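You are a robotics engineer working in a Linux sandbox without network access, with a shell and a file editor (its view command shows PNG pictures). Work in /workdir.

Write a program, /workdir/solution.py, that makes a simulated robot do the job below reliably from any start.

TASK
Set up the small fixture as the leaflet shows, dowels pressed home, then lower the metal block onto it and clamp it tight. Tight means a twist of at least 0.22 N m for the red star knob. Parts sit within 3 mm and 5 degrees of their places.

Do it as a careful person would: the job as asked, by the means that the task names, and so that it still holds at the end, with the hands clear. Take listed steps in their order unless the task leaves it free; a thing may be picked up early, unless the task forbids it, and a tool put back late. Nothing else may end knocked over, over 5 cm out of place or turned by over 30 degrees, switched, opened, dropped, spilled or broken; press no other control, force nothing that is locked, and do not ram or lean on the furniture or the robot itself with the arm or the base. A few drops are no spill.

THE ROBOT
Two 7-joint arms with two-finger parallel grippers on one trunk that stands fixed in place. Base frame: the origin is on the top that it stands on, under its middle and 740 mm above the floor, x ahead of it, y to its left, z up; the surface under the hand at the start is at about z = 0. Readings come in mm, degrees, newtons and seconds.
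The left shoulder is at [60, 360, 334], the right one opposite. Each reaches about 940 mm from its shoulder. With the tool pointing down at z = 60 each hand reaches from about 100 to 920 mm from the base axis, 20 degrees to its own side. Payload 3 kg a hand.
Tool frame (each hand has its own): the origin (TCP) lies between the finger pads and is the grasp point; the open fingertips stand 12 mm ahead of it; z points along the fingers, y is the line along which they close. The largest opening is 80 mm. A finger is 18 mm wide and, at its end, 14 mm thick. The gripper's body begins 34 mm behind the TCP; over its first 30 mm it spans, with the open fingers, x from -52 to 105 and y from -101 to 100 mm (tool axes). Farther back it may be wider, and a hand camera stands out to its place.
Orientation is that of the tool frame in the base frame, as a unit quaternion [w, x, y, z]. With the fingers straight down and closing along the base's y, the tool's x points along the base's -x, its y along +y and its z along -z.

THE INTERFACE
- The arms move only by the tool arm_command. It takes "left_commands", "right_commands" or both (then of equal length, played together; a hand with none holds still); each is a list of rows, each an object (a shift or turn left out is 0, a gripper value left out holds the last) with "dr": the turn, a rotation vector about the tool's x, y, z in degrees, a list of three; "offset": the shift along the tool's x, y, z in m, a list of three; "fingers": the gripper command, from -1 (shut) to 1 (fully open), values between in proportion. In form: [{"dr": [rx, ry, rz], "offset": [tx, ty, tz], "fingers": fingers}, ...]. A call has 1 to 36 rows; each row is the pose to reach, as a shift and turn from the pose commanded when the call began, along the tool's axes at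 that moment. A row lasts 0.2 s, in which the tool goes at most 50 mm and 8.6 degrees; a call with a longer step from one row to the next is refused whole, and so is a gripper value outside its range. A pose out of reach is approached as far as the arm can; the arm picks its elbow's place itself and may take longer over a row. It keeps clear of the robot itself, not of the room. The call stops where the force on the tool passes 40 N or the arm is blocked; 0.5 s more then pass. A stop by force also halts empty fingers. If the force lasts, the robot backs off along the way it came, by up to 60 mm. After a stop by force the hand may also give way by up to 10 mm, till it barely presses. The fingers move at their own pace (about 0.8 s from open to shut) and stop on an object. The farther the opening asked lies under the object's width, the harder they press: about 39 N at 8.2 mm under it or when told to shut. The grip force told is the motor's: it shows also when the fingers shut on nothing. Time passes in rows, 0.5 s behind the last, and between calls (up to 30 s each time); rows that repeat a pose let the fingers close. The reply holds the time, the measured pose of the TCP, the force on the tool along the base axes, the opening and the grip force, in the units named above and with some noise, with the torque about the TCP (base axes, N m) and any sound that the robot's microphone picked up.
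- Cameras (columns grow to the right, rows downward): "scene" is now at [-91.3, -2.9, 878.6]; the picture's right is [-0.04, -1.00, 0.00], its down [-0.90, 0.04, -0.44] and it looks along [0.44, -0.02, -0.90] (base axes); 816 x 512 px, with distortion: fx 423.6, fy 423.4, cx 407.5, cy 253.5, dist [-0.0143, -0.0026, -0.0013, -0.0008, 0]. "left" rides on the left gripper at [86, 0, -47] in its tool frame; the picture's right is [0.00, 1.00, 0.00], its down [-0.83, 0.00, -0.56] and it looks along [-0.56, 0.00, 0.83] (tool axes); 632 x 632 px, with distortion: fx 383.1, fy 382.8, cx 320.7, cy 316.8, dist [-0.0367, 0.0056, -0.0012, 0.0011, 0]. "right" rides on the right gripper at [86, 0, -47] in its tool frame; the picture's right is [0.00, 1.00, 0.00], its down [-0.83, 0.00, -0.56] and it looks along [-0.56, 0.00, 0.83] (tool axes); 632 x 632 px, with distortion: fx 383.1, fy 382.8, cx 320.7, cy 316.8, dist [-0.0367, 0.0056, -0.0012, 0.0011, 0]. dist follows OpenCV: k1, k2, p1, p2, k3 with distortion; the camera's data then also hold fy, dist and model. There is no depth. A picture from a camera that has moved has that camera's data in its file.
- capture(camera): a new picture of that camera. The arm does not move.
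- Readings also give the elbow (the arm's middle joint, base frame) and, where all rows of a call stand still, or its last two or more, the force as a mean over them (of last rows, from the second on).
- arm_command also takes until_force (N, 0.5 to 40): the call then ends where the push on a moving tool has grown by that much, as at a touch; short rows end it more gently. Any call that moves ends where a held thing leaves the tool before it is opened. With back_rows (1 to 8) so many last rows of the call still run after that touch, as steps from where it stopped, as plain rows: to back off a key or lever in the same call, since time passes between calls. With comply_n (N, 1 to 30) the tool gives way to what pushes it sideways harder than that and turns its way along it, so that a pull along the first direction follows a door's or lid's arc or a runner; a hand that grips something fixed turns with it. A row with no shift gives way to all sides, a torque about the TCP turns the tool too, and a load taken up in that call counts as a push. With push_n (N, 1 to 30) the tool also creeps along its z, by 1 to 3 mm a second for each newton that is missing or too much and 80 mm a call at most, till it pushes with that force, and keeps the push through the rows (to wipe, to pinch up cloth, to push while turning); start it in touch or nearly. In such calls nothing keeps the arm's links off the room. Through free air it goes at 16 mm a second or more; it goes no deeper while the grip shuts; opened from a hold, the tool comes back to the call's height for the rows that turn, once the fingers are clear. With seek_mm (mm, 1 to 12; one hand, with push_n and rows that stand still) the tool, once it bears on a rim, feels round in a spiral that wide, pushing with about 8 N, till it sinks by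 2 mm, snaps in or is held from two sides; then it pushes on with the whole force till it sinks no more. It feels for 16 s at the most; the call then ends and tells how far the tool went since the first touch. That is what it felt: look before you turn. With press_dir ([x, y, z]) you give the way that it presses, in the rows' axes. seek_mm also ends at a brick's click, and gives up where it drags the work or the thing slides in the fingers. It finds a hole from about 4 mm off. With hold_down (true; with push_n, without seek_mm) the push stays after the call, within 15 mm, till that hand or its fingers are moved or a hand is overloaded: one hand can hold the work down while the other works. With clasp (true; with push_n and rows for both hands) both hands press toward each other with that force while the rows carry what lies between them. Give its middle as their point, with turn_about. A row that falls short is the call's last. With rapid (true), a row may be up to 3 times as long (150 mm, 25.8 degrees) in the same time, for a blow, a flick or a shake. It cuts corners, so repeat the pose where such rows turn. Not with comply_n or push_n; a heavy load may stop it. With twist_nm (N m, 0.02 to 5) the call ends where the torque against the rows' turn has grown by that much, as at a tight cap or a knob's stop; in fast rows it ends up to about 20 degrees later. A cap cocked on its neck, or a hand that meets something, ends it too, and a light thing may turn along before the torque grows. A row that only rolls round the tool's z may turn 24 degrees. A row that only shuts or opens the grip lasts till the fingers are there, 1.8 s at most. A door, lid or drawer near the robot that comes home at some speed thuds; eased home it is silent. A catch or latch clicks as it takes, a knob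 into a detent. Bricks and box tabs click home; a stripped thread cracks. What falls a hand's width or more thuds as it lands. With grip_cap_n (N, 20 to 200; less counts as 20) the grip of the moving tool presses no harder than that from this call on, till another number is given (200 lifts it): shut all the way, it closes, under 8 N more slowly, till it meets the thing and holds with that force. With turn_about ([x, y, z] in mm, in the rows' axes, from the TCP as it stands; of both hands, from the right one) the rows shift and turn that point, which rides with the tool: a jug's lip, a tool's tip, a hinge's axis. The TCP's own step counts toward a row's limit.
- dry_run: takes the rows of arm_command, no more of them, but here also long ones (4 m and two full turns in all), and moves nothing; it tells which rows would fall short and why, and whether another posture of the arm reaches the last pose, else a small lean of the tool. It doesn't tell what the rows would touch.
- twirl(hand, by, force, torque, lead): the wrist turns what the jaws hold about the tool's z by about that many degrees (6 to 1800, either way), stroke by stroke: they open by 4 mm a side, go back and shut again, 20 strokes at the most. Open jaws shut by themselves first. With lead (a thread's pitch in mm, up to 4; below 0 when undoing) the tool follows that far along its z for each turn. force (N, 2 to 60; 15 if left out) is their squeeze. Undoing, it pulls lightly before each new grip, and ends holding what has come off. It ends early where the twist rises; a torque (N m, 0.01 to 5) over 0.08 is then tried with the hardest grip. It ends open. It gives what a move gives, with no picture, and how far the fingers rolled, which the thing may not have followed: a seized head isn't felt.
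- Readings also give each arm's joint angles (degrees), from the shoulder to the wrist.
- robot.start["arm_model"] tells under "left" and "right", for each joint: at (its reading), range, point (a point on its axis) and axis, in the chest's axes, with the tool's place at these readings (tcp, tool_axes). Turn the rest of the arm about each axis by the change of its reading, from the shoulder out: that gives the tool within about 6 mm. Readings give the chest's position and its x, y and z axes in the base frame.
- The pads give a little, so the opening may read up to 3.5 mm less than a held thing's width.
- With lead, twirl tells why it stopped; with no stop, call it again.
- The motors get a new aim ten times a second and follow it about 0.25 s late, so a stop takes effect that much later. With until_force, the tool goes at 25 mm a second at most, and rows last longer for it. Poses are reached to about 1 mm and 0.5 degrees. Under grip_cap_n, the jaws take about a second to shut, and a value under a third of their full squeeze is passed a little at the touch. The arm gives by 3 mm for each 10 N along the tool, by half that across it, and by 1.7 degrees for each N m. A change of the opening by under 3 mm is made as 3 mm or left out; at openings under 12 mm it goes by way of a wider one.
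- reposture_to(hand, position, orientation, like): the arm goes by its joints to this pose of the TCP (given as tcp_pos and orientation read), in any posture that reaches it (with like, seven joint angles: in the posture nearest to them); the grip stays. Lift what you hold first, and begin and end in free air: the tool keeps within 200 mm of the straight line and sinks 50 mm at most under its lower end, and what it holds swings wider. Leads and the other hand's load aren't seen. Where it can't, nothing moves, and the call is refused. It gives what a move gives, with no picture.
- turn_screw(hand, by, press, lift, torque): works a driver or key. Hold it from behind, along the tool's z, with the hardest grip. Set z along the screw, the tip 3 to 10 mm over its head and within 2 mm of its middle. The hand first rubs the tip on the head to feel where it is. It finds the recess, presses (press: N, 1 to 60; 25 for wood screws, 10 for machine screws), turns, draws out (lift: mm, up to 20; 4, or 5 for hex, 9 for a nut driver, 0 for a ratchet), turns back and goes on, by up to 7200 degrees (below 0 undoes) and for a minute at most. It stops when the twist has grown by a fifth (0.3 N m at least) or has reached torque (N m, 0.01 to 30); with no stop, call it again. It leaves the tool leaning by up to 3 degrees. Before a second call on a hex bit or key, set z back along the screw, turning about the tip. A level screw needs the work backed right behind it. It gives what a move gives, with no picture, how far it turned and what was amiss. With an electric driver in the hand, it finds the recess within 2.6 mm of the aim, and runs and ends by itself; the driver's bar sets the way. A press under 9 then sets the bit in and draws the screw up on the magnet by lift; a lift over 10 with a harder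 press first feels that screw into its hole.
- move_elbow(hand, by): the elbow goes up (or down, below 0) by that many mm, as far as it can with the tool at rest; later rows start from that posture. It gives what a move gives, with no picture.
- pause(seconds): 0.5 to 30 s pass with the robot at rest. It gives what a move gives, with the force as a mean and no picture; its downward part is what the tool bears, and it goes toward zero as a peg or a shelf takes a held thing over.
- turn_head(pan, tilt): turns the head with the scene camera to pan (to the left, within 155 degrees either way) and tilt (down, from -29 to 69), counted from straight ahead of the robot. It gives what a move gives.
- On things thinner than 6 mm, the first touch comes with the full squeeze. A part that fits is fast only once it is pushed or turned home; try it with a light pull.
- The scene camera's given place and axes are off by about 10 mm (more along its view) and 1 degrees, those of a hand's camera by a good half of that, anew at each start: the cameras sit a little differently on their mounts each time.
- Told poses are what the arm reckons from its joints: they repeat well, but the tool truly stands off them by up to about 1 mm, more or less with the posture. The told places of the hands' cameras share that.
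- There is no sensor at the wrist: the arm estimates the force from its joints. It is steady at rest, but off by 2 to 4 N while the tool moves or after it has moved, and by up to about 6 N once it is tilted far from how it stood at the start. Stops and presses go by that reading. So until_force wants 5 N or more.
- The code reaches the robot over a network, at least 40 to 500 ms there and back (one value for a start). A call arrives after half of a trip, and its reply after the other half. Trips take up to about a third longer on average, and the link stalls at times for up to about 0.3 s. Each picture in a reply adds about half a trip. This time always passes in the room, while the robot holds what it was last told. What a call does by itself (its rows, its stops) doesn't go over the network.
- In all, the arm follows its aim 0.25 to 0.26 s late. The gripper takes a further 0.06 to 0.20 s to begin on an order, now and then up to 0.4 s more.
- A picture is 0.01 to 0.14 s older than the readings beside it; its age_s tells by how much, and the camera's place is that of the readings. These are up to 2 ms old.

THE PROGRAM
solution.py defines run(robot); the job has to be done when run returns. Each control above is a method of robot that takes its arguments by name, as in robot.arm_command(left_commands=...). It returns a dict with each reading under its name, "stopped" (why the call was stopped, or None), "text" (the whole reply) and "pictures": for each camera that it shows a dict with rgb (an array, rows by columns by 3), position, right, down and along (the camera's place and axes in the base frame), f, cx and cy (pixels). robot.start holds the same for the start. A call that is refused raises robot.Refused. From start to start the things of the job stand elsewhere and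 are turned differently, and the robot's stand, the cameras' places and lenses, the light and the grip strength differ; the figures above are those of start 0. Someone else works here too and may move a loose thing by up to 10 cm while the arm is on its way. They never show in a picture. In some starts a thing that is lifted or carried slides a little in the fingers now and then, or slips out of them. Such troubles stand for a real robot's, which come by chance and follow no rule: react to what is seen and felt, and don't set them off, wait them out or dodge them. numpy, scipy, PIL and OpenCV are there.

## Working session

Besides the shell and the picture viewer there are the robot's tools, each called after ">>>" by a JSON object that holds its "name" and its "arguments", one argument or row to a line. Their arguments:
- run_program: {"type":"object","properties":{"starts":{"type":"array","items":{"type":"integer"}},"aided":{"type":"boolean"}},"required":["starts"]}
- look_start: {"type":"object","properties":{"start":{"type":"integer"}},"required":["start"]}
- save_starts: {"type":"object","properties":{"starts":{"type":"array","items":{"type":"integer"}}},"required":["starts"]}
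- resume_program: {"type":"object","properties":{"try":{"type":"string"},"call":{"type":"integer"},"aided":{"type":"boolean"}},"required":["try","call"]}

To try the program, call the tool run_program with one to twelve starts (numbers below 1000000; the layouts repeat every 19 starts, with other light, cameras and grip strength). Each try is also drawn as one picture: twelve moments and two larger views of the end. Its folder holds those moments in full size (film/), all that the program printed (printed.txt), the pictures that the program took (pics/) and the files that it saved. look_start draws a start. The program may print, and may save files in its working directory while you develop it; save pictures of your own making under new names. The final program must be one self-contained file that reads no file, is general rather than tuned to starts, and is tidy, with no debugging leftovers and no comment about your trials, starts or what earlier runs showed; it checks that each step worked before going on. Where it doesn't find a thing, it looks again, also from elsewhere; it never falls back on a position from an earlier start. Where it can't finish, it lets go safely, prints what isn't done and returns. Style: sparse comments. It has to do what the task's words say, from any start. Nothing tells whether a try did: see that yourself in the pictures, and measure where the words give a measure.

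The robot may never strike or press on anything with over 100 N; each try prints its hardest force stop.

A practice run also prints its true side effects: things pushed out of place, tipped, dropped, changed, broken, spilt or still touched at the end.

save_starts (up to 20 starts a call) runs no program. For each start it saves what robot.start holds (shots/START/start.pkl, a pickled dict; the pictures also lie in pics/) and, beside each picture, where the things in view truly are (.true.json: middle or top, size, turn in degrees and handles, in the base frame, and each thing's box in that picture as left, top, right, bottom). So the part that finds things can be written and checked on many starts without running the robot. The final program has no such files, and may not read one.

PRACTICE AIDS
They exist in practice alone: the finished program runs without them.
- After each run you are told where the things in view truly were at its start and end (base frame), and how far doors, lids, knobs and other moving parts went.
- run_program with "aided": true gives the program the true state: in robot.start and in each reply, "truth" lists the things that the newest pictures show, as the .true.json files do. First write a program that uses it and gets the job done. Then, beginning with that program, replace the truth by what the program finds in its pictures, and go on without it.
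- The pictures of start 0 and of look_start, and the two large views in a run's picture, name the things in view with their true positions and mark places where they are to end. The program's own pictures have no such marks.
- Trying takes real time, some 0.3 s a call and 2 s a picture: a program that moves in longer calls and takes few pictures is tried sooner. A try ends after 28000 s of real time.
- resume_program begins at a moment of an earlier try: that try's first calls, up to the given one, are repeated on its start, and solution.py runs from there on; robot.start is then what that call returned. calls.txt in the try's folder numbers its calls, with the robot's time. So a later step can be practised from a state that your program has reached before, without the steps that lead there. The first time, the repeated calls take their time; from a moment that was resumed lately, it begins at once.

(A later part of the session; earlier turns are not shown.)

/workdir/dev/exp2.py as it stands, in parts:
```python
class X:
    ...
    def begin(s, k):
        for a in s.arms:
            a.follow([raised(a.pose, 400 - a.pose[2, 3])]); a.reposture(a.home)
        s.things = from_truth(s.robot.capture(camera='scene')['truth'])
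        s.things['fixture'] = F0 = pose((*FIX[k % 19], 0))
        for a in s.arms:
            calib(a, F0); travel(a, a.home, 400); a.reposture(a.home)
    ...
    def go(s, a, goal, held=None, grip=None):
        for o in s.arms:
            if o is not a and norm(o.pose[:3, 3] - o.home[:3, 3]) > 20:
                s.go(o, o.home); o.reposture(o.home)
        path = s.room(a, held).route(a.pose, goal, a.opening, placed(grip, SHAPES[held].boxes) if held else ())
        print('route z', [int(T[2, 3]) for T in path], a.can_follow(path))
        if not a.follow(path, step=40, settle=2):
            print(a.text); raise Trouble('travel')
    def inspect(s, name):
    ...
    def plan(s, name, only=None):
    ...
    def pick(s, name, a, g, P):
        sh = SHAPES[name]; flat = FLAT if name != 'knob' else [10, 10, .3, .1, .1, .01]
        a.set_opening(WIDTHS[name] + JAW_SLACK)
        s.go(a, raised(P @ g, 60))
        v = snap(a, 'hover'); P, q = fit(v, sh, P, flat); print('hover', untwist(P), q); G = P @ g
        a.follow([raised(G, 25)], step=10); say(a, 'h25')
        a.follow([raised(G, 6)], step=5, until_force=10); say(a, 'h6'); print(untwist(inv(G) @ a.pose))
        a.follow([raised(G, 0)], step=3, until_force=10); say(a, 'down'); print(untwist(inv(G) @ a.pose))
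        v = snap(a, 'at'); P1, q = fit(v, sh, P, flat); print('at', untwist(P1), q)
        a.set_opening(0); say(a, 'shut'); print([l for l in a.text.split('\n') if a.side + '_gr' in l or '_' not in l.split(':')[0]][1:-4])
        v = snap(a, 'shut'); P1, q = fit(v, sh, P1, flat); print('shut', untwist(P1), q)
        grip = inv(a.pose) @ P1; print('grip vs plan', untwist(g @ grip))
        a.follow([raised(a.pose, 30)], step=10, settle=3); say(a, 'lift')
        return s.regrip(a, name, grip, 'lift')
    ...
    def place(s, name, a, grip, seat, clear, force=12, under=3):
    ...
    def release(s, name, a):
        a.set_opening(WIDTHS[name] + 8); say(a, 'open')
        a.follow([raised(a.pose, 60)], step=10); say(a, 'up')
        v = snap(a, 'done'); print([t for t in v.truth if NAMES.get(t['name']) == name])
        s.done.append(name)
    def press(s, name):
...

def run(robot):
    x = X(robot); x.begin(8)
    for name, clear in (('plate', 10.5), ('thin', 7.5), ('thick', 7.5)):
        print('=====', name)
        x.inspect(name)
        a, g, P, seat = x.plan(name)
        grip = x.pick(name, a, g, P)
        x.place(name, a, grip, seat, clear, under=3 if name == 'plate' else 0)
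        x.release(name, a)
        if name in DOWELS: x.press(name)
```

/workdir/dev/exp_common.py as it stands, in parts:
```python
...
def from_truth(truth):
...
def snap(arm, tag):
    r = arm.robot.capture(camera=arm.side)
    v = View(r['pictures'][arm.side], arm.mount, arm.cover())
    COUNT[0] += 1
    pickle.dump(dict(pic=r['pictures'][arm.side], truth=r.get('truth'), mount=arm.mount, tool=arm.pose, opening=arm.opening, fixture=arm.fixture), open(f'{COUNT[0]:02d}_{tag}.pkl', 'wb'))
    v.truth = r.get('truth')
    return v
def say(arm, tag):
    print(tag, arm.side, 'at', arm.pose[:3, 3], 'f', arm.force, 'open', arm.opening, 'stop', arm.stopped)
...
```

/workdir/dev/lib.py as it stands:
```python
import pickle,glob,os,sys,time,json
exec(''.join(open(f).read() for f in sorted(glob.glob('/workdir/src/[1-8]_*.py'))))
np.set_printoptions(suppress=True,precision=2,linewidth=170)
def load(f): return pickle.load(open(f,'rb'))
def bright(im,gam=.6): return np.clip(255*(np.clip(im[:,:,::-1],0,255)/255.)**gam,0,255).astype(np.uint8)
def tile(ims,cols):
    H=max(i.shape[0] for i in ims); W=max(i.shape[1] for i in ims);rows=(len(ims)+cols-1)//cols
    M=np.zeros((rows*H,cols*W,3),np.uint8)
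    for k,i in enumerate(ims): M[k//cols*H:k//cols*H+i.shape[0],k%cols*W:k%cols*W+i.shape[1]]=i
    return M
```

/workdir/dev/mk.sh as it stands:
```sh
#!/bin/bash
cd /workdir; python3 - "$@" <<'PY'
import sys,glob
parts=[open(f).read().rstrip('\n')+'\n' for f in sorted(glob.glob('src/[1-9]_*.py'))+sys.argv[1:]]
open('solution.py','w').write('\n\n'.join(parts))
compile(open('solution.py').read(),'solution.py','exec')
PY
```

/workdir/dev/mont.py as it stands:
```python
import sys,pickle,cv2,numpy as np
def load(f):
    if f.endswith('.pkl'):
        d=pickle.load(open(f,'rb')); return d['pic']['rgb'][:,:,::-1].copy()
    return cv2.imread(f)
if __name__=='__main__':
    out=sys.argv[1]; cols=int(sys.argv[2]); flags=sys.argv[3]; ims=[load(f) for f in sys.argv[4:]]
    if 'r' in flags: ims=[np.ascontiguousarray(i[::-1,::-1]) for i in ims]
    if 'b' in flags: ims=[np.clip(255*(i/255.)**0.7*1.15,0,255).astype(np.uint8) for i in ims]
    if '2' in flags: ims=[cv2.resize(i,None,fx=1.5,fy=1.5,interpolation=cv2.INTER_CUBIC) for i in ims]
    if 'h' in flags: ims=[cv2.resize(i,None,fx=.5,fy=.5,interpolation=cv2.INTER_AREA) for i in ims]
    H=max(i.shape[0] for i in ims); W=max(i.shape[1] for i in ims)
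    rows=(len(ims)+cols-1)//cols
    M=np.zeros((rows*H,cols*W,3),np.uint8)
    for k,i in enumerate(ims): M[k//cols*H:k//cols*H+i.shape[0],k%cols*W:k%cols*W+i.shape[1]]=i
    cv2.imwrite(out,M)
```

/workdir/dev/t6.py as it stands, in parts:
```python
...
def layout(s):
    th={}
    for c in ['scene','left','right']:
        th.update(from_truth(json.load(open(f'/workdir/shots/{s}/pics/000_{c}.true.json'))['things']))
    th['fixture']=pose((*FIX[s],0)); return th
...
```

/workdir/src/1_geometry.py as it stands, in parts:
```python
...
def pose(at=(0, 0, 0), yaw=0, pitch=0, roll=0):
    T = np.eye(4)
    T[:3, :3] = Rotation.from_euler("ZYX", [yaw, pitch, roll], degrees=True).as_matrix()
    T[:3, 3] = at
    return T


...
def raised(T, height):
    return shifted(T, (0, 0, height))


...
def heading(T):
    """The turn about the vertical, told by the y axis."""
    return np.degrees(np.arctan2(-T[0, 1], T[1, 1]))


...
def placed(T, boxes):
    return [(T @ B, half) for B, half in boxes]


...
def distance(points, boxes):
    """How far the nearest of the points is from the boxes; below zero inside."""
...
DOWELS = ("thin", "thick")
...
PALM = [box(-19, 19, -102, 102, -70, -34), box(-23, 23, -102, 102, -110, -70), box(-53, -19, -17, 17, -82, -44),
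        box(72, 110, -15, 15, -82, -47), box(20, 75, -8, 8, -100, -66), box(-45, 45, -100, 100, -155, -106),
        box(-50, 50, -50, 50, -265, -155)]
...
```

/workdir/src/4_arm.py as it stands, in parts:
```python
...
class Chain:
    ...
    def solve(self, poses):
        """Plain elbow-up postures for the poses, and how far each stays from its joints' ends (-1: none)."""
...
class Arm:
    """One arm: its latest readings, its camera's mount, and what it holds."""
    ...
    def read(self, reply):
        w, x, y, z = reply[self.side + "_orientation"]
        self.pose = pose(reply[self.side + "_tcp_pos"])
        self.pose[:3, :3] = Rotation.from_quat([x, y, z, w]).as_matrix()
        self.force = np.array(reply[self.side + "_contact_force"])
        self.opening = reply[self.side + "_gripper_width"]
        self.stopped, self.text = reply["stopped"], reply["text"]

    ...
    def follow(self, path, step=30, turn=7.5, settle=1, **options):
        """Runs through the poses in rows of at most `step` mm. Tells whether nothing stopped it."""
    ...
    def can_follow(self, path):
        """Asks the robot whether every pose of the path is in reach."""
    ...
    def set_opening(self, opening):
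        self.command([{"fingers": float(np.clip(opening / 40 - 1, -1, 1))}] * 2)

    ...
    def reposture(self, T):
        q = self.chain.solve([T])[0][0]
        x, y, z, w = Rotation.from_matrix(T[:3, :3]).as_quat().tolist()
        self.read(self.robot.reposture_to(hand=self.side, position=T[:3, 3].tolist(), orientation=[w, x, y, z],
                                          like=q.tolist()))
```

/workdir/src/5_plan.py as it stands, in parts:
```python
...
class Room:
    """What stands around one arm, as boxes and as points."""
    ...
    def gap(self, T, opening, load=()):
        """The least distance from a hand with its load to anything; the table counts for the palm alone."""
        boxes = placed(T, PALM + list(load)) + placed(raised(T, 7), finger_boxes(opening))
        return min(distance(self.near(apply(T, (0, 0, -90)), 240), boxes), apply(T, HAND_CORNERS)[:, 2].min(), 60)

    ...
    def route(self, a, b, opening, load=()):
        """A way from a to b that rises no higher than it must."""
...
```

>>> {"name": "run_program", "arguments": {
  "starts": [8],
  "aided": true
}}

```text
start 8: the program crashed; ended at 174 s after 88 calls; force stops 0; side effects: none; picture: runs/009_start8/film.png
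truly, at the start (base frame, mm): pallet plate middle [254.0, 324.0, 9.0], turned -164.0 degrees; metal block middle [237.0, -273.0, 29.0], turned 59.0 degrees; clamp strap middle [390.0, -306.0, 6.0], turned -46.0 degrees; thin dowel middle [389.0, 305.0, 6.0], turned -118.0 degrees; thick dowel middle [349.0, 117.0, 8.0], turned 151.0 degrees; red star knob middle [496.0, -272.0, 12.0], turned 96.0 degrees; leaflet middle [631.0, -35.0, 133.0], turned -90.0 degrees; dowel holder middle [415.0, 170.0, 8.0], turned -90.0 degrees
truly, at the end (base frame, mm): pallet plate middle [232.0, 391.0, 9.0], turned -159.0 degrees; metal block middle [237.0, -273.0, 29.0], turned 59.0 degrees; clamp strap middle [390.0, -306.0, 6.0], turned -46.0 degrees; thin dowel middle [350.0, -5.0, 16.0], turned 116.0 degrees; thick dowel middle [349.0, 117.0, 8.0], turned 151.0 degrees; red star knob middle [496.0, -272.0, 12.0], turned 96.0 degrees; dowel holder middle [415.0, 170.0, 8.0], turned -90.0 degrees; leaflet middle [635.0, -37.0, 133.0], turned -90.0 degrees
ix [-0.14 -1.79  0.11  0.07  0.09 -0.19] 0.8695652173913043
15.5 left at [328.   -7.1  99.9] f [ 3.   3.8 -1.8] open 10.3 stop None
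[-0.14  0.34 15.38 -0.26 -0.27  0.17]
10.5 left at [327.5  -7.1  95.5] f [ 3.3  3.8 -2. ] open 10.3 stop None
[-0.12 -0.18 10.87  0.04  0.34 -0.39]
seat left at [327.3  -7.3  84.4] f [ 3.   3.1 -4. ] open 10.3 stop None
[ 0.22 -0.2  -0.14  0.24 -0.14  0.06]
[{'name': 'thin dowel', 'centre': [325.0, -17.0, 74.0], 'size': [12.0, 12.0, 28.0], 'yaw': 75.0, 'tilt': 0, 'foot_top_z': [60.0, 88.0]}]
open left at [327.4  -7.3  84.4] f [ 3.1  3.1 -3.8] open 20.4 stop None
up left at [327.2  -7.4 144.3] f [ 2.6  2.9 -2.2] open 20.4 stop None
[{'name': 'thin dowel', 'centre': [350.0, -5.0, 16.0], 'size': [12.0, 12.0, 28.0], 'yaw': 116.0, 'tilt': 90, 'foot_top_z': [8.0, 24.0]}]
route z [169, 169, 169, 169, 169, 169, 169, 119] False
clock: 173.9
left_tcp_pos: [325.4, -9.6, 168.0]
left_orientation: [0.192, 0.798, 0.47, -0.324]
left_contact_force: [1.4, 3.6, -2.1]
left_moment: [-0.25, 0.08, -0.04]
left_gripper_width: 0.0
left_gripper_force: 26.2
left_joint angles: [-17.0, 43.9, 56.6, 119.4, -163.2, -32.5, 77.0]
left_elbow: [321.1, 368.1, 529.8]
left hand out of reach, approached as far as the arm can: row 5 (row 5: joint 5, 6 at its end (1 is at the shoulder); short by 2.0 mm and 3.0 degrees)
right_tcp_pos: [428.3, -618.2, 400.1]
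right_orientation: [0.0, -0.001, 1.0, -0.002]
right_contact_force: [2.0, -1.1, 1.2]
right_moment: [0.2, 0.26, 0.06]
right_gripper_width: 63.8
right_gripper_force: 0.0
right_joint angles: [-34.5, -19.6, -0.4, 129.4, -0.4, 70.0, -34.9]
right_elbow: [37.0, -345.2, 659.0]
left joints allow a turn about the tool's z of: [280.0, -40.0]
chest position: [-0.1, 0.0, 334.0]
chest axes: [[1.0, -0.0001, 0.0], [0.0001, 1.0, 0.0], [0.0, 0.0, 1.0]]
head pan, tilt: [8.5, 63.3]
Traceback (most recent call last):
  File "solution.py", line 743, in run
    if name in DOWELS: x.press(name)
                       ~~~~~~~^^^^^^
  File "solution.py", line 726, in press
    a.set_opening(0); s.go(a, raised(T, 25)); snap(a, 'prepress')
                      ~~~~^^^^^^^^^^^^^^^^^^
  File "solution.py", line 662, in go
    print(a.text); raise Trouble('travel')
                   ^^^^^^^^^^^^^^^^^^^^^^^
<run_path>.Trouble: travel
```

```bash
cd /workdir; cat runs/009_start8/printed.txt | cut -c1-260
```

```text
calib left [324.69 -49.65   0.02   0.05   0.05   0.16] [ -2.58   1.13 -14.83  -0.19   0.3   -0.26] 0.22238656826375194
calib right [326.23 -49.7    0.14   0.04   0.04  -0.13] [ 2.62  7.19  7.88  0.25 -0.3   0.39] 0.24842324196266571
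===== plate
route z [400, 389, 379, 369, 359, 349, 339, 329, 319, 309, 298, 288, 278, 268, 258, 248, 238, 228, 218, 207, 197, 187, 177, 167, 157, 147, 147] True
plate [(array([255.19, 323.58,   9.4 ,  -0.  ,  -0.01, -74.32]), 0.9537037037037037), (array([255.93, 323.73,   8.77,   0.02,   0.04, 105.77]), 0.5648148148148148)]
plan plate 6.919357347732323 right [ 0.   18.    7.39] [-0.   -0.5  -0.87]
route z [147, 129, 112, 94, 76, 76] True
hover [255.13 323.67   9.3   -0.03   0.04 -74.36] 0.9875518672199171
h25 right at [272.  328.3  41.8] f [ 2.1 -0.1  0.8] open 72.0 stop None
h6 right at [272.8 329.4  32.8] f [ 2.2 -0.2  0.2] open 72.0 stop stopped in row 4 (right hand): the force on the tool changed by as much as was asked; the commanded pose now lies on the row's line, as far along as the tool got
[  7.59   0.76 -14.24  -0.35  -0.06  -0.51]
down right at [273.7 330.   33.3] f [ 2.6 -1.2  1.2] open 72.0 stop stopped in row 3 (right hand): the force on the tool changed by as much as was asked; the commanded pose now lies on the row's line, as far along as the tool got
[  6.95   1.09 -15.19  -0.08   0.02  -0.22]
at [254.54 324.08   9.2   -0.03   0.04 -74.12] 0.058823529411764705
shut right at [272.8 328.7  32.3] f [ 0.5 -0.2 -0.4] open 0.0 stop None
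['right_gripper_width: 0.0', 'right_gripper_force: 28.5']
shut [254.85 323.95   9.2   -0.02   0.04 -75.45] 0.04697986577181208
grip vs plan [ -0.41  -0.61 -15.67  -0.15   0.35  -1.13]
lift right at [272.3 329.   62.9] f [ 2.2  0.  -0.5] open 0.0 stop None
slip in tool [ 2.13  0.17 -0.57 -0.03 -1.25  0.08] 0.11643835616438356
route z [137, 137, 137, 137, 137, 137, 137, 137, 137, 137, 137, 106] True
over right at [325.9 -29.9 105.2] f [ 0.4 -0.5 -0.3] open 0.0 stop None
slip in tool [ 0.77 -0.3   1.65  0.17 -1.97 -0.16] 0.1103448275862069
fix [ 0.12 -0.07  0.15  0.01 -0.04  0.02] 1.0
18.5 right at [326.7 -28.4 100.5] f [-0.4 -0.7  0.8] open 0.0 stop None
[ 0.68 -0.3  18.89 -0.1  -0.1  -0.  ]
13.5 right at [325.8 -28.5  95.2] f [1.4 0.  0.1] open 0.0 stop None
[-0.16 -0.39 13.58 -0.07 -0.28 -0.03]
seat right at [325.8 -27.5  78.1] f [ 1.7 -1.6  0.3] open 0.0 stop None
[-0.29  0.69 -3.61  0.18  0.18  0.08]
[{'name': 'pallet plate', 'centre': [232.0, 391.0, 9.0], 'size': [158.0, 56.0, 18.0], 'yaw': -159.0, 'tilt': 0, 'foot_top_z': [0.0, 18.0]}]
open right at [325.8 -27.6  78.1] f [ 1.7 -1.9  0.3] open 63.8 stop None
up right at [326.  -27.6 138.5] f [ 1.  -1.6 -0.8] open 63.8 stop None
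[{'name': 'pallet plate', 'centre': [232.0, 391.0, 9.0], 'size': [158.0, 56.0, 18.0], 'yaw': -159.0, 'tilt': 0, 'foot_top_z': [0.0, 18.0]}]
===== thin
route z [188, 188, 188, 188, 188, 188, 188, 188, 188, 188, 144] True
thin [(array([389.79, 305.36,   5.98,  89.37,  53.66, -89.37]), 0.6833333333333333)]
plan thin 5.040832020635058 left [-10.19   0.     9.26] [ 0.82  0.   -0.57]
route z [143, 154, 164, 175, 186, 197, 207, 218, 229, 239, 250, 261, 271, 282, 293, 303, 314, 325, 335, 346, 357, 367, 378, 389, 400, 400] True
route z [400, 373, 346, 319, 292, 265, 238, 211, 184, 157, 130, 103, 76, 76] True
hover [390.27 305.08   5.93 -50.5   79.35  50.5 ] 0.578125
h25 left at [394.2 313.2  41.3] f [ 2.5  2.  -0.7] open 27.6 stop None
h6 left at [394.6 313.5  22.2] f [ 2.7  1.1 -0.6] open 27.6 stop None
[ 3.31 -0.36 -5.1   0.02 -0.12 -0.06]
down left at [393.5 313.8  15.6] f [ 2.2  1.9 -1.7] open 27.6 stop None
[-0.31  0.77  0.42  0.29  0.28  0.16]
at [390.11 305.98   6.   -48.08  80.38  48.08] 0.4523809523809524
shut left at [393.5 313.8  15.6] f [ 2.3  2.  -1.6] open 10.3 stop None
['left_gripper_width: 10.3', 'left_gripper_force: 37.1']
shut [390.39 305.5    5.99 -49.87  79.62  49.87] 0.5
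grip vs plan [-0.52 -0.65  0.48  0.84 -0.37  0.27]
lift left at [393.9 313.5  45.5] f [ 1.5  2.  -0.5] open 10.3 stop None
slip in tool [-3.36  0.97  3.16 -0.09  0.54  0.06] 0.5714285714285714
route z [120, 120, 120, 120, 120, 120, 120, 120, 120, 120, 120, 120, 120, 104] True
over left at [328.1  -2.7 104.3] f [ 2.8  3.3 -2.2] open 10.3 stop None
slip in tool [ 4.15 -0.5  -2.15  0.11 -0.5  -0.1 ] 0.8181818181818182
fix [-0.14 -1.79  0.11  0.07  0.09 -0.19] 0.8695652173913043
15.5 left at [328.   -7.1  99.9] f [ 3.   3.8 -1.8] open 10.3 stop None
[-0.14  0.34 15.38 -0.26 -0.27  0.17]
10.5 left at [327.5  -7.1  95.5] f [ 3.3  3.8 -2. ] open 10.3 stop None
[-0.12 -0.18 10.87  0.04  0.34 -0.39]
seat left at [327.3  -7.3  84.4] f [ 3.   3.1 -4. ] open 10.3 stop None
[ 0.22 -0.2  -0.14  0.24 -0.14  0.06]
[{'name': 'thin dowel', 'centre': [325.0, -17.0, 74.0], 'size': [12.0, 12.0, 28.0], 'yaw': 75.0, 'tilt': 0, 'foot_top_z': [60.0, 88.0]}]
open left at [327.4  -7.3  84.4] f [ 3.1  3.1 -3.8] open 20.4 stop None
up left at [327.2  -7.4 144.3] f [ 2.6  2.9 -2.2] open 20.4 stop None
[{'name': 'thin dowel', 'centre': [350.0, -5.0, 16.0], 'size': [12.0, 12.0, 28.0], 'yaw': 116.0, 'tilt': 90, 'foot_top_z': [8.0, 24.0]}]
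route z [169, 169, 169, 169, 169, 169, 169, 119] False
clock: 173.9
left_tcp_pos: [325.4, -9.6, 168.0]
left_orientation: [0.192, 0.798, 0.47, -0.324]
left_contact_force: [1.4, 3.6, -2.1]
left_moment: [-0.25, 0.08, -0.04]
left_gripper_width: 0.0
left_gripper_force: 26.2
left_joint angles: [-17.0, 43.9, 56.6, 119.4, -163.2, -32.5, 77.0]
left_elbow: [321.1, 368.1, 529.8]
left hand out of reach, approached as far as the arm can: row 5 (row 5: joint 5, 6 at its end (1 is at the shoulder); short by 2.0 mm and 3.0 degrees)
right_tcp_pos: [428.3, -618.2, 400.1]
right_orientation: [0.0, -0.001, 1.0, -0.002]
right_contact_force: [2.0, -1.1, 1.2]
right_moment: [0.2, 0.26, 0.06]
right_gripper_width: 63.8
right_gripper_force: 0.0
right_joint angles: [-34.5, -19.6, -0.4, 129.4, -0.4, 70.0, -34.9]
right_elbow: [37.0, -345.2, 659.0]
left joints allow a turn about the tool's z of: [280.0, -40.0]
chest position: [-0.1, 0.0, 334.0]
chest axes: [[1.0, -0.0001, 0.0], [0.0001, 1.0, 0.0], [0.0, 0.0, 1.0]]
head pan, tilt: [8.5, 63.3]
Traceback (most recent call last):
  File "solution.py", line 743, in run
    if name in DOWELS: x.press(name)
                       ~~~~~~~^^^^^^
  File "solution.py", line 726, in press
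    a.set_opening(0); s.go(a, raised(T, 25)); snap(a, 'prepress')
                      ~~~~^^^^^^^^^^^^^^^^^^
  File "solution.py", line 662, in go
    print(a.text); raise Trouble('travel')
                   ^^^^^^^^^^^^^^^^^^^^^^^
<run_path>.Trouble: travel
```

```bash
cd /workdir; python3 - <<'EOF'
import pickle,glob
for f in sorted(glob.glob('runs/009_start8/[0-9]*.pkl')):
    d=pickle.load(open(f,'rb')); print(f[16:],[(t['name'][:7],t['centre'],t['yaw']) for t in d['truth'] if t['name'][:4] in('leaf','pall')], d['tool'][:3,3].round())
EOF
cat runs/009_start8/calls.txt | tail -30 | cut -c1-200
```

```text
01_cal.pkl [('pallet ', [254.0, 324.0, 9.0], -164.0), ('leaflet', [631.0, -35.0, 133.0], -90.0)] [387. -50. 204.]
02_cal.pkl [('pallet ', [254.0, 324.0, 9.0], -164.0), ('leaflet', [631.0, -35.0, 133.0], -90.0)] [355.  11. 178.]
03_cal.pkl [('pallet ', [254.0, 324.0, 9.0], -164.0), ('leaflet', [631.0, -35.0, 133.0], -90.0)] [372. -36. 207.]
04_cal.pkl [('pallet ', [254.0, 324.0, 9.0], -164.0), ('leaflet', [631.0, -35.0, 133.0], -90.0)] [341. -65. 207.]
05_cal.pkl [('pallet ', [254.0, 324.0, 9.0], -164.0), ('leaflet', [631.0, -35.0, 133.0], -90.0)] [386. -50. 206.]
06_cal.pkl [('pallet ', [254.0, 324.0, 9.0], -164.0), ('leaflet', [631.0, -35.0, 133.0], -90.0)] [ 356. -111.  178.]
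07_cal.pkl [('pallet ', [254.0, 324.0, 9.0], -164.0), ('leaflet', [631.0, -35.0, 133.0], -90.0)] [371. -65. 206.]
08_cal.pkl [('pallet ', [254.0, 324.0, 9.0], -164.0), ('leaflet', [631.0, -35.0, 133.0], -90.0)] [340. -35. 207.]
09_plate.pkl [('pallet ', [254.0, 324.0, 9.0], -164.0)] [273. 311. 148.]
10_hover.pkl [('pallet ', [254.0, 324.0, 9.0], -164.0)] [273. 329.  77.]
11_at.pkl [('pallet ', [232.0, 392.0, 9.0], -159.0)] [274. 330.  33.]
12_shut.pkl [('pallet ', [232.0, 391.0, 9.0], -159.0)] [273. 329.  32.]
13_lift.pkl [('pallet ', [232.0, 391.0, 9.0], -159.0)] [272. 329.  63.]
14_over.pkl [('pallet ', [232.0, 391.0, 9.0], -159.0), ('leaflet', [631.0, -35.0, 133.0], -90.0)] [326. -30. 105.]
15_near.pkl [('pallet ', [232.0, 391.0, 9.0], -159.0), ('leaflet', [631.0, -35.0, 133.0], -90.0)] [326. -28.  95.]
16_seat.pkl [('pallet ', [232.0, 391.0, 9.0], -159.0), ('leaflet', [631.0, -35.0, 133.0], -90.0)] [326. -28.  78.]
17_done.pkl [('pallet ', [232.0, 391.0, 9.0], -159.0), ('leaflet', [631.0, -35.0, 133.0], -90.0)] [326. -28. 138.]
18_thin.pkl [('pallet ', [232.0, 391.0, 9.0], -159.0), ('leaflet', [631.0, -35.0, 133.0], -90.0)] [408. 294. 144.]
19_hover.pkl [('pallet ', [232.0, 391.0, 9.0], -159.0), ('leaflet', [635.0, -37.0, 133.0], -90.0)] [394. 314.  76.]
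20_at.pkl [('pallet ', [232.0, 391.0, 9.0], -159.0), ('leaflet', [635.0, -37.0, 133.0], -90.0)] [394. 314.  16.]
21_shut.pkl [('pallet ', [232.0, 391.0, 9.0], -159.0), ('leaflet', [635.0, -37.0, 133.0], -90.0)] [394. 314.  16.]
22_lift.pkl [('pallet ', [232.0, 391.0, 9.0], -159.0), ('leaflet', [635.0, -37.0, 133.0], -90.0)] [394. 314.  46.]
23_over.pkl [('pallet ', [232.0, 391.0, 9.0], -159.0), ('leaflet', [635.0, -37.0, 133.0], -90.0)] [328.  -3. 104.]
24_near.pkl [('pallet ', [232.0, 391.0, 9.0], -159.0), ('leaflet', [635.0, -37.0, 133.0], -90.0)] [328.  -7.  96.]
25_seat.pkl [('pallet ', [232.0, 391.0, 9.0], -159.0), ('leaflet', [635.0, -37.0, 133.0], -90.0)] [327.  -7.  84.]
26_done.pkl [('pallet ', [232.0, 391.0, 9.0], -159.0), ('leaflet', [635.0, -37.0, 133.0], -90.0)] [327.  -7. 144.]
59 125.4 s dry_run
60 133.3 s arm_command
61 136.0 s arm_command
62 136.9 s reposture_to
63 137.1 s dry_run
64 141.0 s arm_command
65 141.2 s capture
66 143.0 s arm_command
67 144.7 s arm_command
68 146.2 s arm_command
69 146.3 s capture
70 147.8 s arm_command
71 148.0 s capture
72 150.1 s arm_command
73 150.3 s capture
74 150.7 s dry_run
75 157.8 s arm_command
76 160.3 s arm_command
77 160.5 s capture
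78 162.1 s arm_command
79 163.4 s arm_command
80 163.6 s capture
81 165.8 s arm_command
82 166.0 s capture
83 167.8 s arm_command
84 170.0 s arm_command
85 170.2 s capture
86 172.0 s arm_command
87 172.2 s dry_run
88 173.9 s arm_command
```

View /workdir/runs/009_start8/film.png

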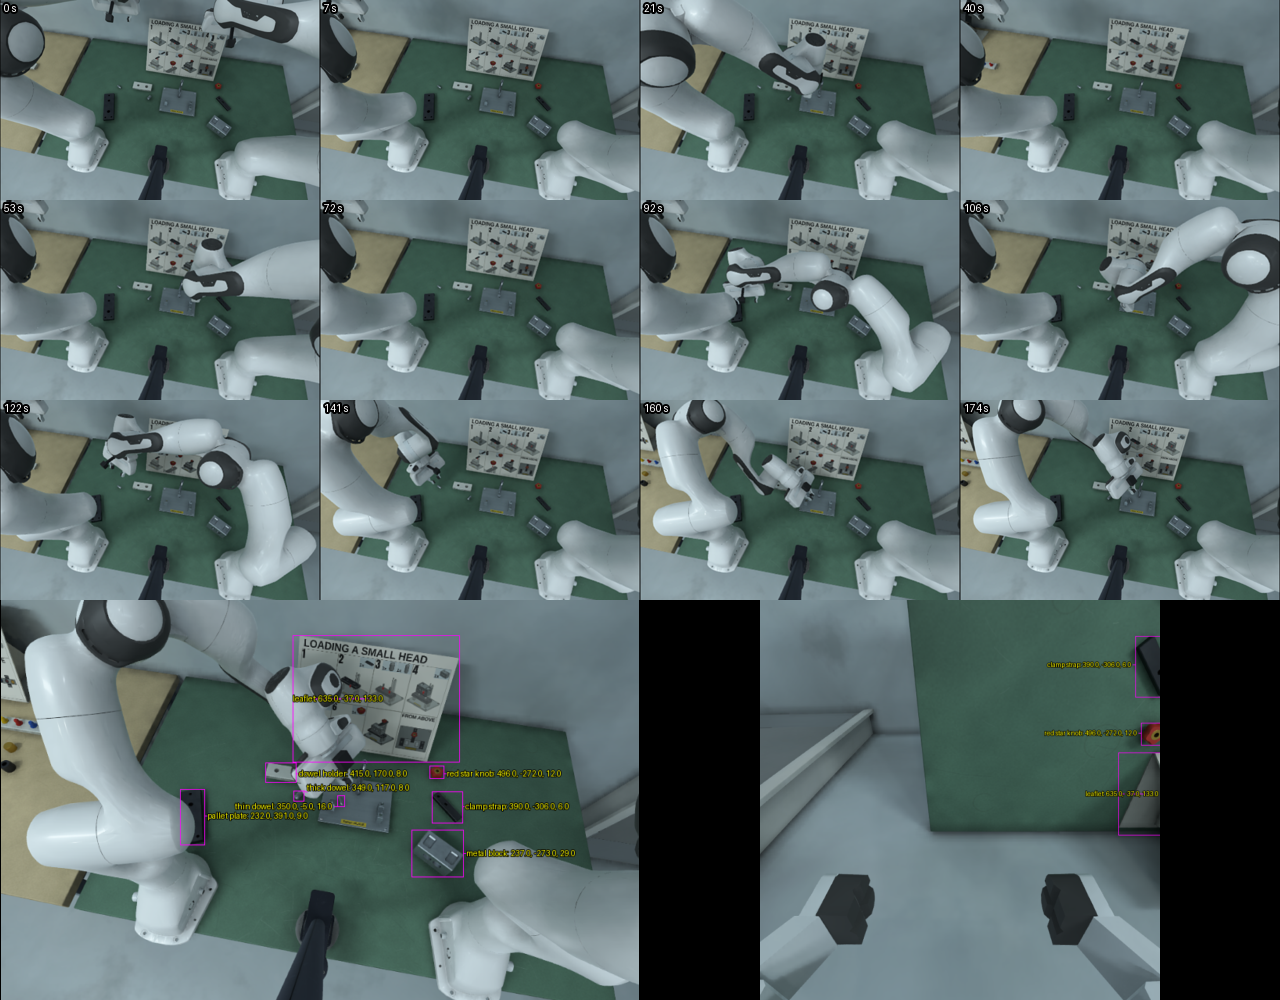

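```bash
cd /workdir; cat > dev/t8.py <<'EOF'
from t6 import *
class R: start=load('shots/8/start.pkl')
a=Arm(R,'right'); th=layout(8); th={'leaflet':th['leaflet']}
T=load('runs/009_start8/18_thin.pkl')['tool']; print(heading(T),T)
room=Room(a,th); path=room.route(T,a.home,64)
q,play,J=a.chain.solve(path)
for k,P in enumerate(path):
    print(P[:3,3].round(),round(heading(P)),round(room.gap(P,64),1),[round(distance(room.points,placed(P,[b]))) for b in PALM],round(distance(np.vstack([np.linspace(J[k,3],J[k,5],6),J[k,6]]),room.boxes)),q[k].round())
EOF
python3 dev/t8.py; python3 dev/mont.py dev/a.png 4 rbh runs/009_start8/{10,11,19,20,21,22,23,24,25,26}_*.pkl
```

```text
-29.667169076485223 [[ -0.79   0.49  -0.37 408.3 ]
 [  0.45   0.87   0.21 293.7 ]
 [  0.43  -0.    -0.9  143.6 ]
 [  0.     0.     0.     1.  ]]
[408. 294. 218.] -30 60 [215, 222, 191, 182, 220, 201, 197] 246 [56. 43.  1. 73. 27. 68. 75.]
[447. 257. 226.] -28 60 [183, 181, 150, 219, 224, 161, 158] 207 [52. 41.  1. 74. 25. 71. 71.]
[482. 219. 233.] -27 60 [144, 142, 112, 236, 188, 123, 127] 174 [48. 40.  1. 76. 23. 73. 67.]
[514. 178. 241.] -26 60 [107, 107, 86, 204, 160, 89, 111] 150 [44. 38.  0. 77. 21. 74. 63.]
[543. 136. 248.] -25 60 [74, 74, 66, 181, 140, 70, 110] 131 [41. 36.  0. 79. 19. 75. 59.]
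[567.  93. 256.] -23 48.9 [49, 57, 49, 165, 123, 72, 116] 118 [37. 34.  0. 81. 18. 76. 55.]
[588.  49. 264.] -22 35.6 [37, 56, 36, 152, 111, 81, 126] 111 [33. 31.  0. 83. 16. 77. 51.]
[606.   4. 271.] -21 31.0 [33, 62, 31, 142, 103, 90, 135] 110 [30. 29.  0. 85. 14. 78. 46.]
[620. -42. 279.] -20 37.2 [38, 71, 37, 135, 101, 99, 145] 112 [26. 27.  0. 88. 12. 78. 42.]
[630. -87. 286.] -19 35.5 [46, 79, 46, 132, 102, 108, 154] 118 [23. 24.  0. 90. 10. 78. 38.]
[ 636. -132.  294.] -17 34.2 [54, 87, 55, 133, 106, 117, 164] 125 [19. 21.  0. 93.  9. 78. 33.]
[ 639. -177.  301.] -16 37.3 [62, 96, 64, 136, 112, 126, 174] 132 [15. 19. -0. 96.  7. 77. 29.]
[ 639. -221.  309.] -15 43.7 [70, 104, 73, 143, 120, 136, 184] 140 [12. 16. -0. 99.  6. 77. 25.]
[ 635. -264.  317.] -14 52.5 [78, 112, 84, 151, 129, 145, 194] 151 [  8.  13.  -0. 102.   4.  76.  20.]
[ 629. -306.  324.] -12 60 [86, 121, 106, 164, 147, 154, 203] 171 [  4.  10.   0. 105.   3.  75.  16.]
[ 619. -347.  332.] -11 60 [96, 129, 136, 189, 175, 162, 219] 198 [  1.   7.   0. 107.   2.  74.  11.]
[ 606. -386.  339.] -10 60 [116, 146, 171, 220, 209, 177, 240] 230 [ -3.   4.   0. 110.   1.  74.   7.]
[ 591. -423.  347.] -9 60 [146, 172, 206, 255, 244, 199, 265] 264 [ -7.   1.   0. 113.   0.  73.   2.]
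[ 573. -458.  354.] -7 60 [179, 202, 242, 292, 281, 225, 292] 299 [-11.  -2.  -0. 116.  -0.  72.  -3.]
[ 554. -490.  362.] -6 60 [215, 235, 277, 300, 318, 255, 322] 334 [-15.  -5.  -0. 118.  -1.  71.  -8.]
[ 532. -521.  370.] -5 60 [251, 270, 312, 281, 318, 286, 352] 370 [-18.  -8.  -0. 121.  -1.  71. -13.]
[ 508. -549.  377.] -4 60 [288, 305, 347, 264, 301, 319, 343] 405 [-23. -11.   0. 123.  -1.  70. -18.]
[ 483. -575.  385.] -2 60 [320, 319, 370, 249, 286, 306, 323] 440 [-27. -14.   0. 125.  -1.  70. -24.]
[ 456. -598.  392.] -1 60 [294, 293, 352, 238, 273, 281, 306] 474 [-31. -17.   0. 127.  -1.  70. -29.]
[ 429. -618.  400.] 0 60 [268, 269, 335, 229, 263, 258, 291] 507 [-35. -19.   0. 129.  -0.  70. -35.]
[ 429. -618.  400.] 0 60 [268, 269, 335, 229, 263, 258, 291] 507 [-35. -19.   0. 129.  -0.  70. -35.]
```

View /workdir/dev/a.png

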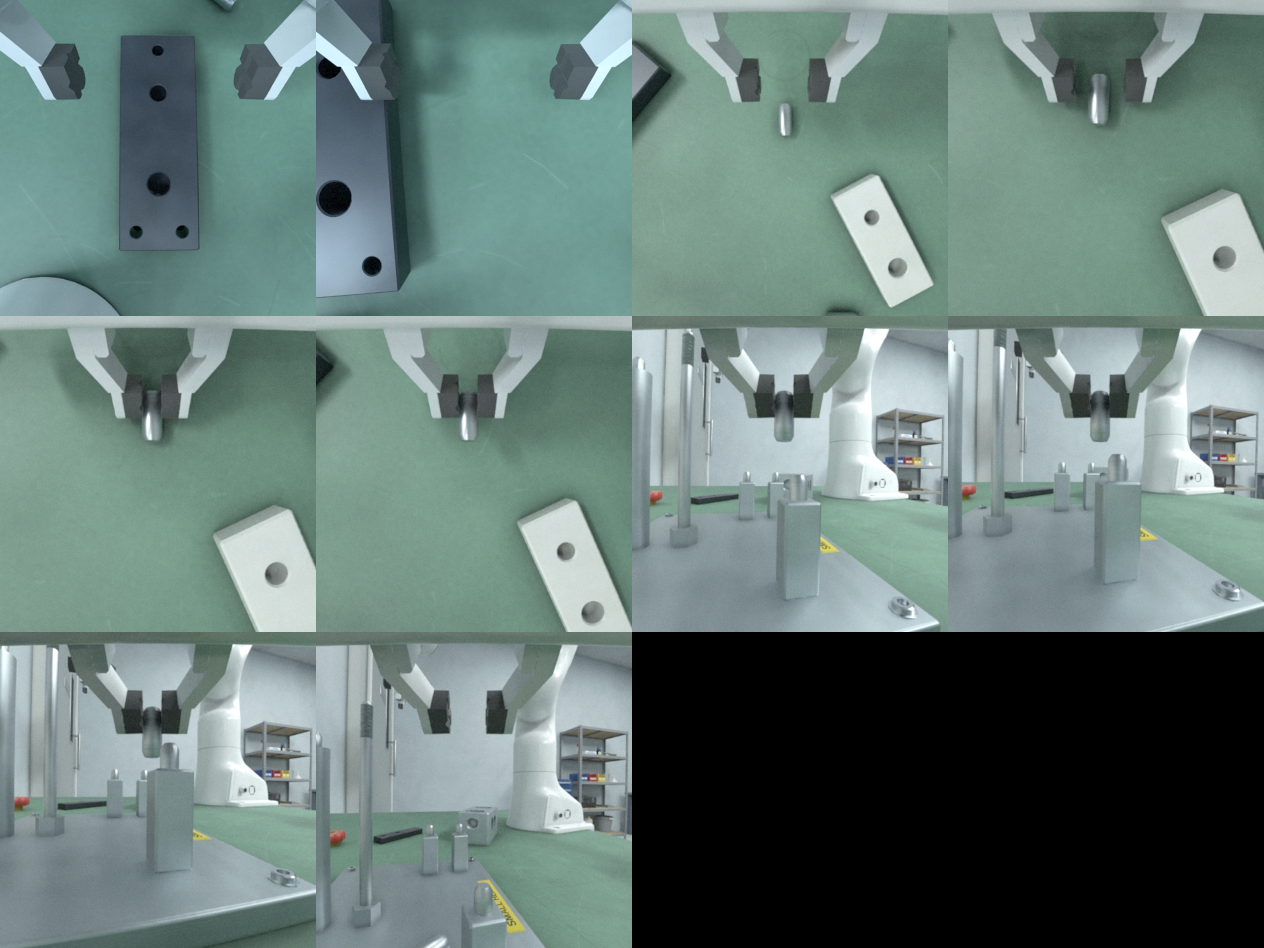

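```bash
cd /workdir; python3 - <<'EOF'
s=open('dev/exp2.py').read()
s=s.replace("""        s.things = from_truth(s.robot.capture(camera='scene')['truth'])
""","""        now = from_truth(s.robot.capture(camera='scene')['truth']); print('scene truth lists', list(now))
        s.things = {**from_truth(s.robot.start['truth']), **now}; print(list(s.things))
""")
s=s.replace("""        if not a.follow(path, step=40, settle=2):""","""        if not held and not a.can_follow(path):
            a.follow([raised(a.pose, 400 - a.pose[2, 3])]); a.reposture(a.home); print('repostured')
            path = s.room(a).route(a.pose, goal, a.opening)
        if not a.follow(path, step=40, settle=2):""")
s=s.replace("""        a.set_opening(0); say(a, 'shut')""","""        now = from_truth(v.truth)[name]
        if norm(now[:2, 3] - P[:2, 3]) > 6:
            a.follow([raised(a.pose, 80)]); s.things[name] = now; print('MOVED'); return None
        a.set_opening(0); say(a, 'shut')""")
s=s[:s.index('def run(robot)')]
open('dev/exp2.py','w').write(s)
open('dev/exp2a.py','w').write('''
def run(robot):
    x = X(robot); x.begin(1)
    for name, clear in (('plate', 10.5), ('thin', 7.5), ('thick', 7.5), ('block', 14), ('strap', 33), ('knob', 21)):
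        print('=====', name)
        grip = None
        while grip is None:
            x.inspect(name)
            a, g, P, seat = x.plan(name)
            grip = x.pick(name, a, g, P)
        x.place(name, a, grip, seat, clear, under=0 if name in DOWELS else 3)
        if name == 'knob': break
        x.release(name, a)
        if name in DOWELS: x.press(name)
    for k in range(6):
        a.read(robot.twirl(hand=a.side, by=720, force=20, torque=0.35, lead=1.25)); print(a.text.split('right_tcp' if a.side == 'left' else 'zzz')[0]); snap(a, 'twirl')
''')
EOF
dev/mk.sh dev/exp_common.py dev/exp2.py dev/exp2a.py
```

```text
(no output)
```

>>> {"name": "run_program", "arguments": {
  "starts": [1],
  "aided": true
}}

```text
start 1: the program crashed; ended at 368 s after 206 calls; force stops 2, the hardest at 40 N; side effects: none; picture: runs/010_start1/film.png
truly, at the start (base frame, mm): pallet plate middle [191.0, 182.0, 9.0], turned 170.0 degrees; metal block middle [256.0, -305.0, 29.0], turned 151.0 degrees; clamp strap middle [394.0, -452.0, 6.0], turned 107.0 degrees; thin dowel middle [354.0, 129.0, 6.0], turned 161.0 degrees; thick dowel middle [384.0, 78.0, 8.0], turned -137.0 degrees; red star knob middle [602.0, -300.0, 12.0], turned 88.0 degrees; leaflet middle [587.0, -14.0, 133.0], turned -93.0 degrees; dowel holder middle [415.0, 170.0, 8.0], turned -90.0 degrees
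truly, at the end (base frame, mm): pallet plate middle [325.0, -50.0, 59.0], turned -90.0 degrees; metal block middle [327.0, -42.0, 107.0], turned -92.0 degrees; clamp strap middle [394.0, -452.0, 6.0], turned 107.0 degrees; thin dowel middle [387.0, 137.0, 6.0], turned -179.0 degrees; red star knob middle [602.0, -300.0, 12.0], turned 88.0 degrees
 hand): the force on the tool changed by as much as was asked; the commanded pose now lies on the row's line, as far along as the tool got
[ 0.16  0.9  14.84 -0.34  0.12  0.04]
[{'name': 'metal block', 'centre': [325.0, -49.0, 112.0], 'size': [104.0, 56.0, 58.0], 'yaw': -90.0, 'tilt': 2, 'foot_top_z': [81.0, 143.0]}]
open right at [325.1 -32.3 127.3] f [-0.1 -0.5  0.2] open 64.0 stop None
up right at [325.5 -32.  187.8] f [-0.1 -0.6 -0.4] open 64.0 stop None
[{'name': 'metal block', 'centre': [327.0, -42.0, 107.0], 'size': [104.0, 56.0, 58.0], 'yaw': -92.0, 'tilt': 12, 'foot_top_z': [68.0, 146.0]}]
===== strap
route z [187, 201, 214, 227, 240, 254, 267, 280, 293, 307, 320, 333, 346, 360, 373, 386, 400, 400] True
route z [400, 395, 390, 385, 380, 375, 371, 366, 361, 356, 351, 346, 341, 337, 332, 327, 322, 317, 312, 307, 303, 298, 293, 288, 283, 278, 273, 269, 144] False
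repostured
clock: 368.2
left_tcp_pos: [649.7, 353.6, 355.9]
left_orientation: [-0.039, 0.662, 0.746, 0.058]
left_contact_force: [-2.2, 0.3, 1.6]
left_moment: [0.0, -0.1, 0.07]
left_gripper_width: 0.0
left_gripper_force: 0.1
left_joint angles: [-12.8, 6.0, 16.2, 108.0, -10.5, 66.0, -75.5]
left_elbow: [173.9, 362.0, 640.0]
right_tcp_pos: [428.6, -618.3, 399.8]
right_orientation: [-0.003, 0.0, 1.0, -0.002]
right_contact_force: [0.0, -0.3, 0.6]
right_moment: [-0.06, -0.03, -0.04]
right_gripper_width: 64.0
right_gripper_force: 0.1
right_joint angles: [-36.1, -19.3, 1.1, 129.1, 0.1, 70.3, -35.1]
right_elbow: [39.9, -342.9, 659.9]
left joints allow a turn about the tool's z of: [130.0, -190.0]
chest position: [0.0, -0.1, 333.9]
chest axes: [[1.0, -0.0002, 0.0001], [0.0002, 1.0, 0.0001], [-0.0001, -0.0001, 1.0]]
head pan, tilt: [-12.5, 63.9]
stops so far: 2, the hardest at 40 N
stopped in row 22 (left hand): the force on the tool passed its limit at 40 N (the readings are from after the stop); the commanded pose is now the measured one
Traceback (most recent call last):
  File "solution.py", line 749, in run
    x.inspect(name)
    ~~~~~~~~~^^^^^^
  File "solution.py", line 674, in inspect
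    s.go(a, T); v = snap(a, name)
    ~~~~^^^^^^
  File "solution.py", line 666, in go
    print(a.text); raise Trouble('travel')
                   ^^^^^^^^^^^^^^^^^^^^^^^
<run_path>.Trouble: travel
```

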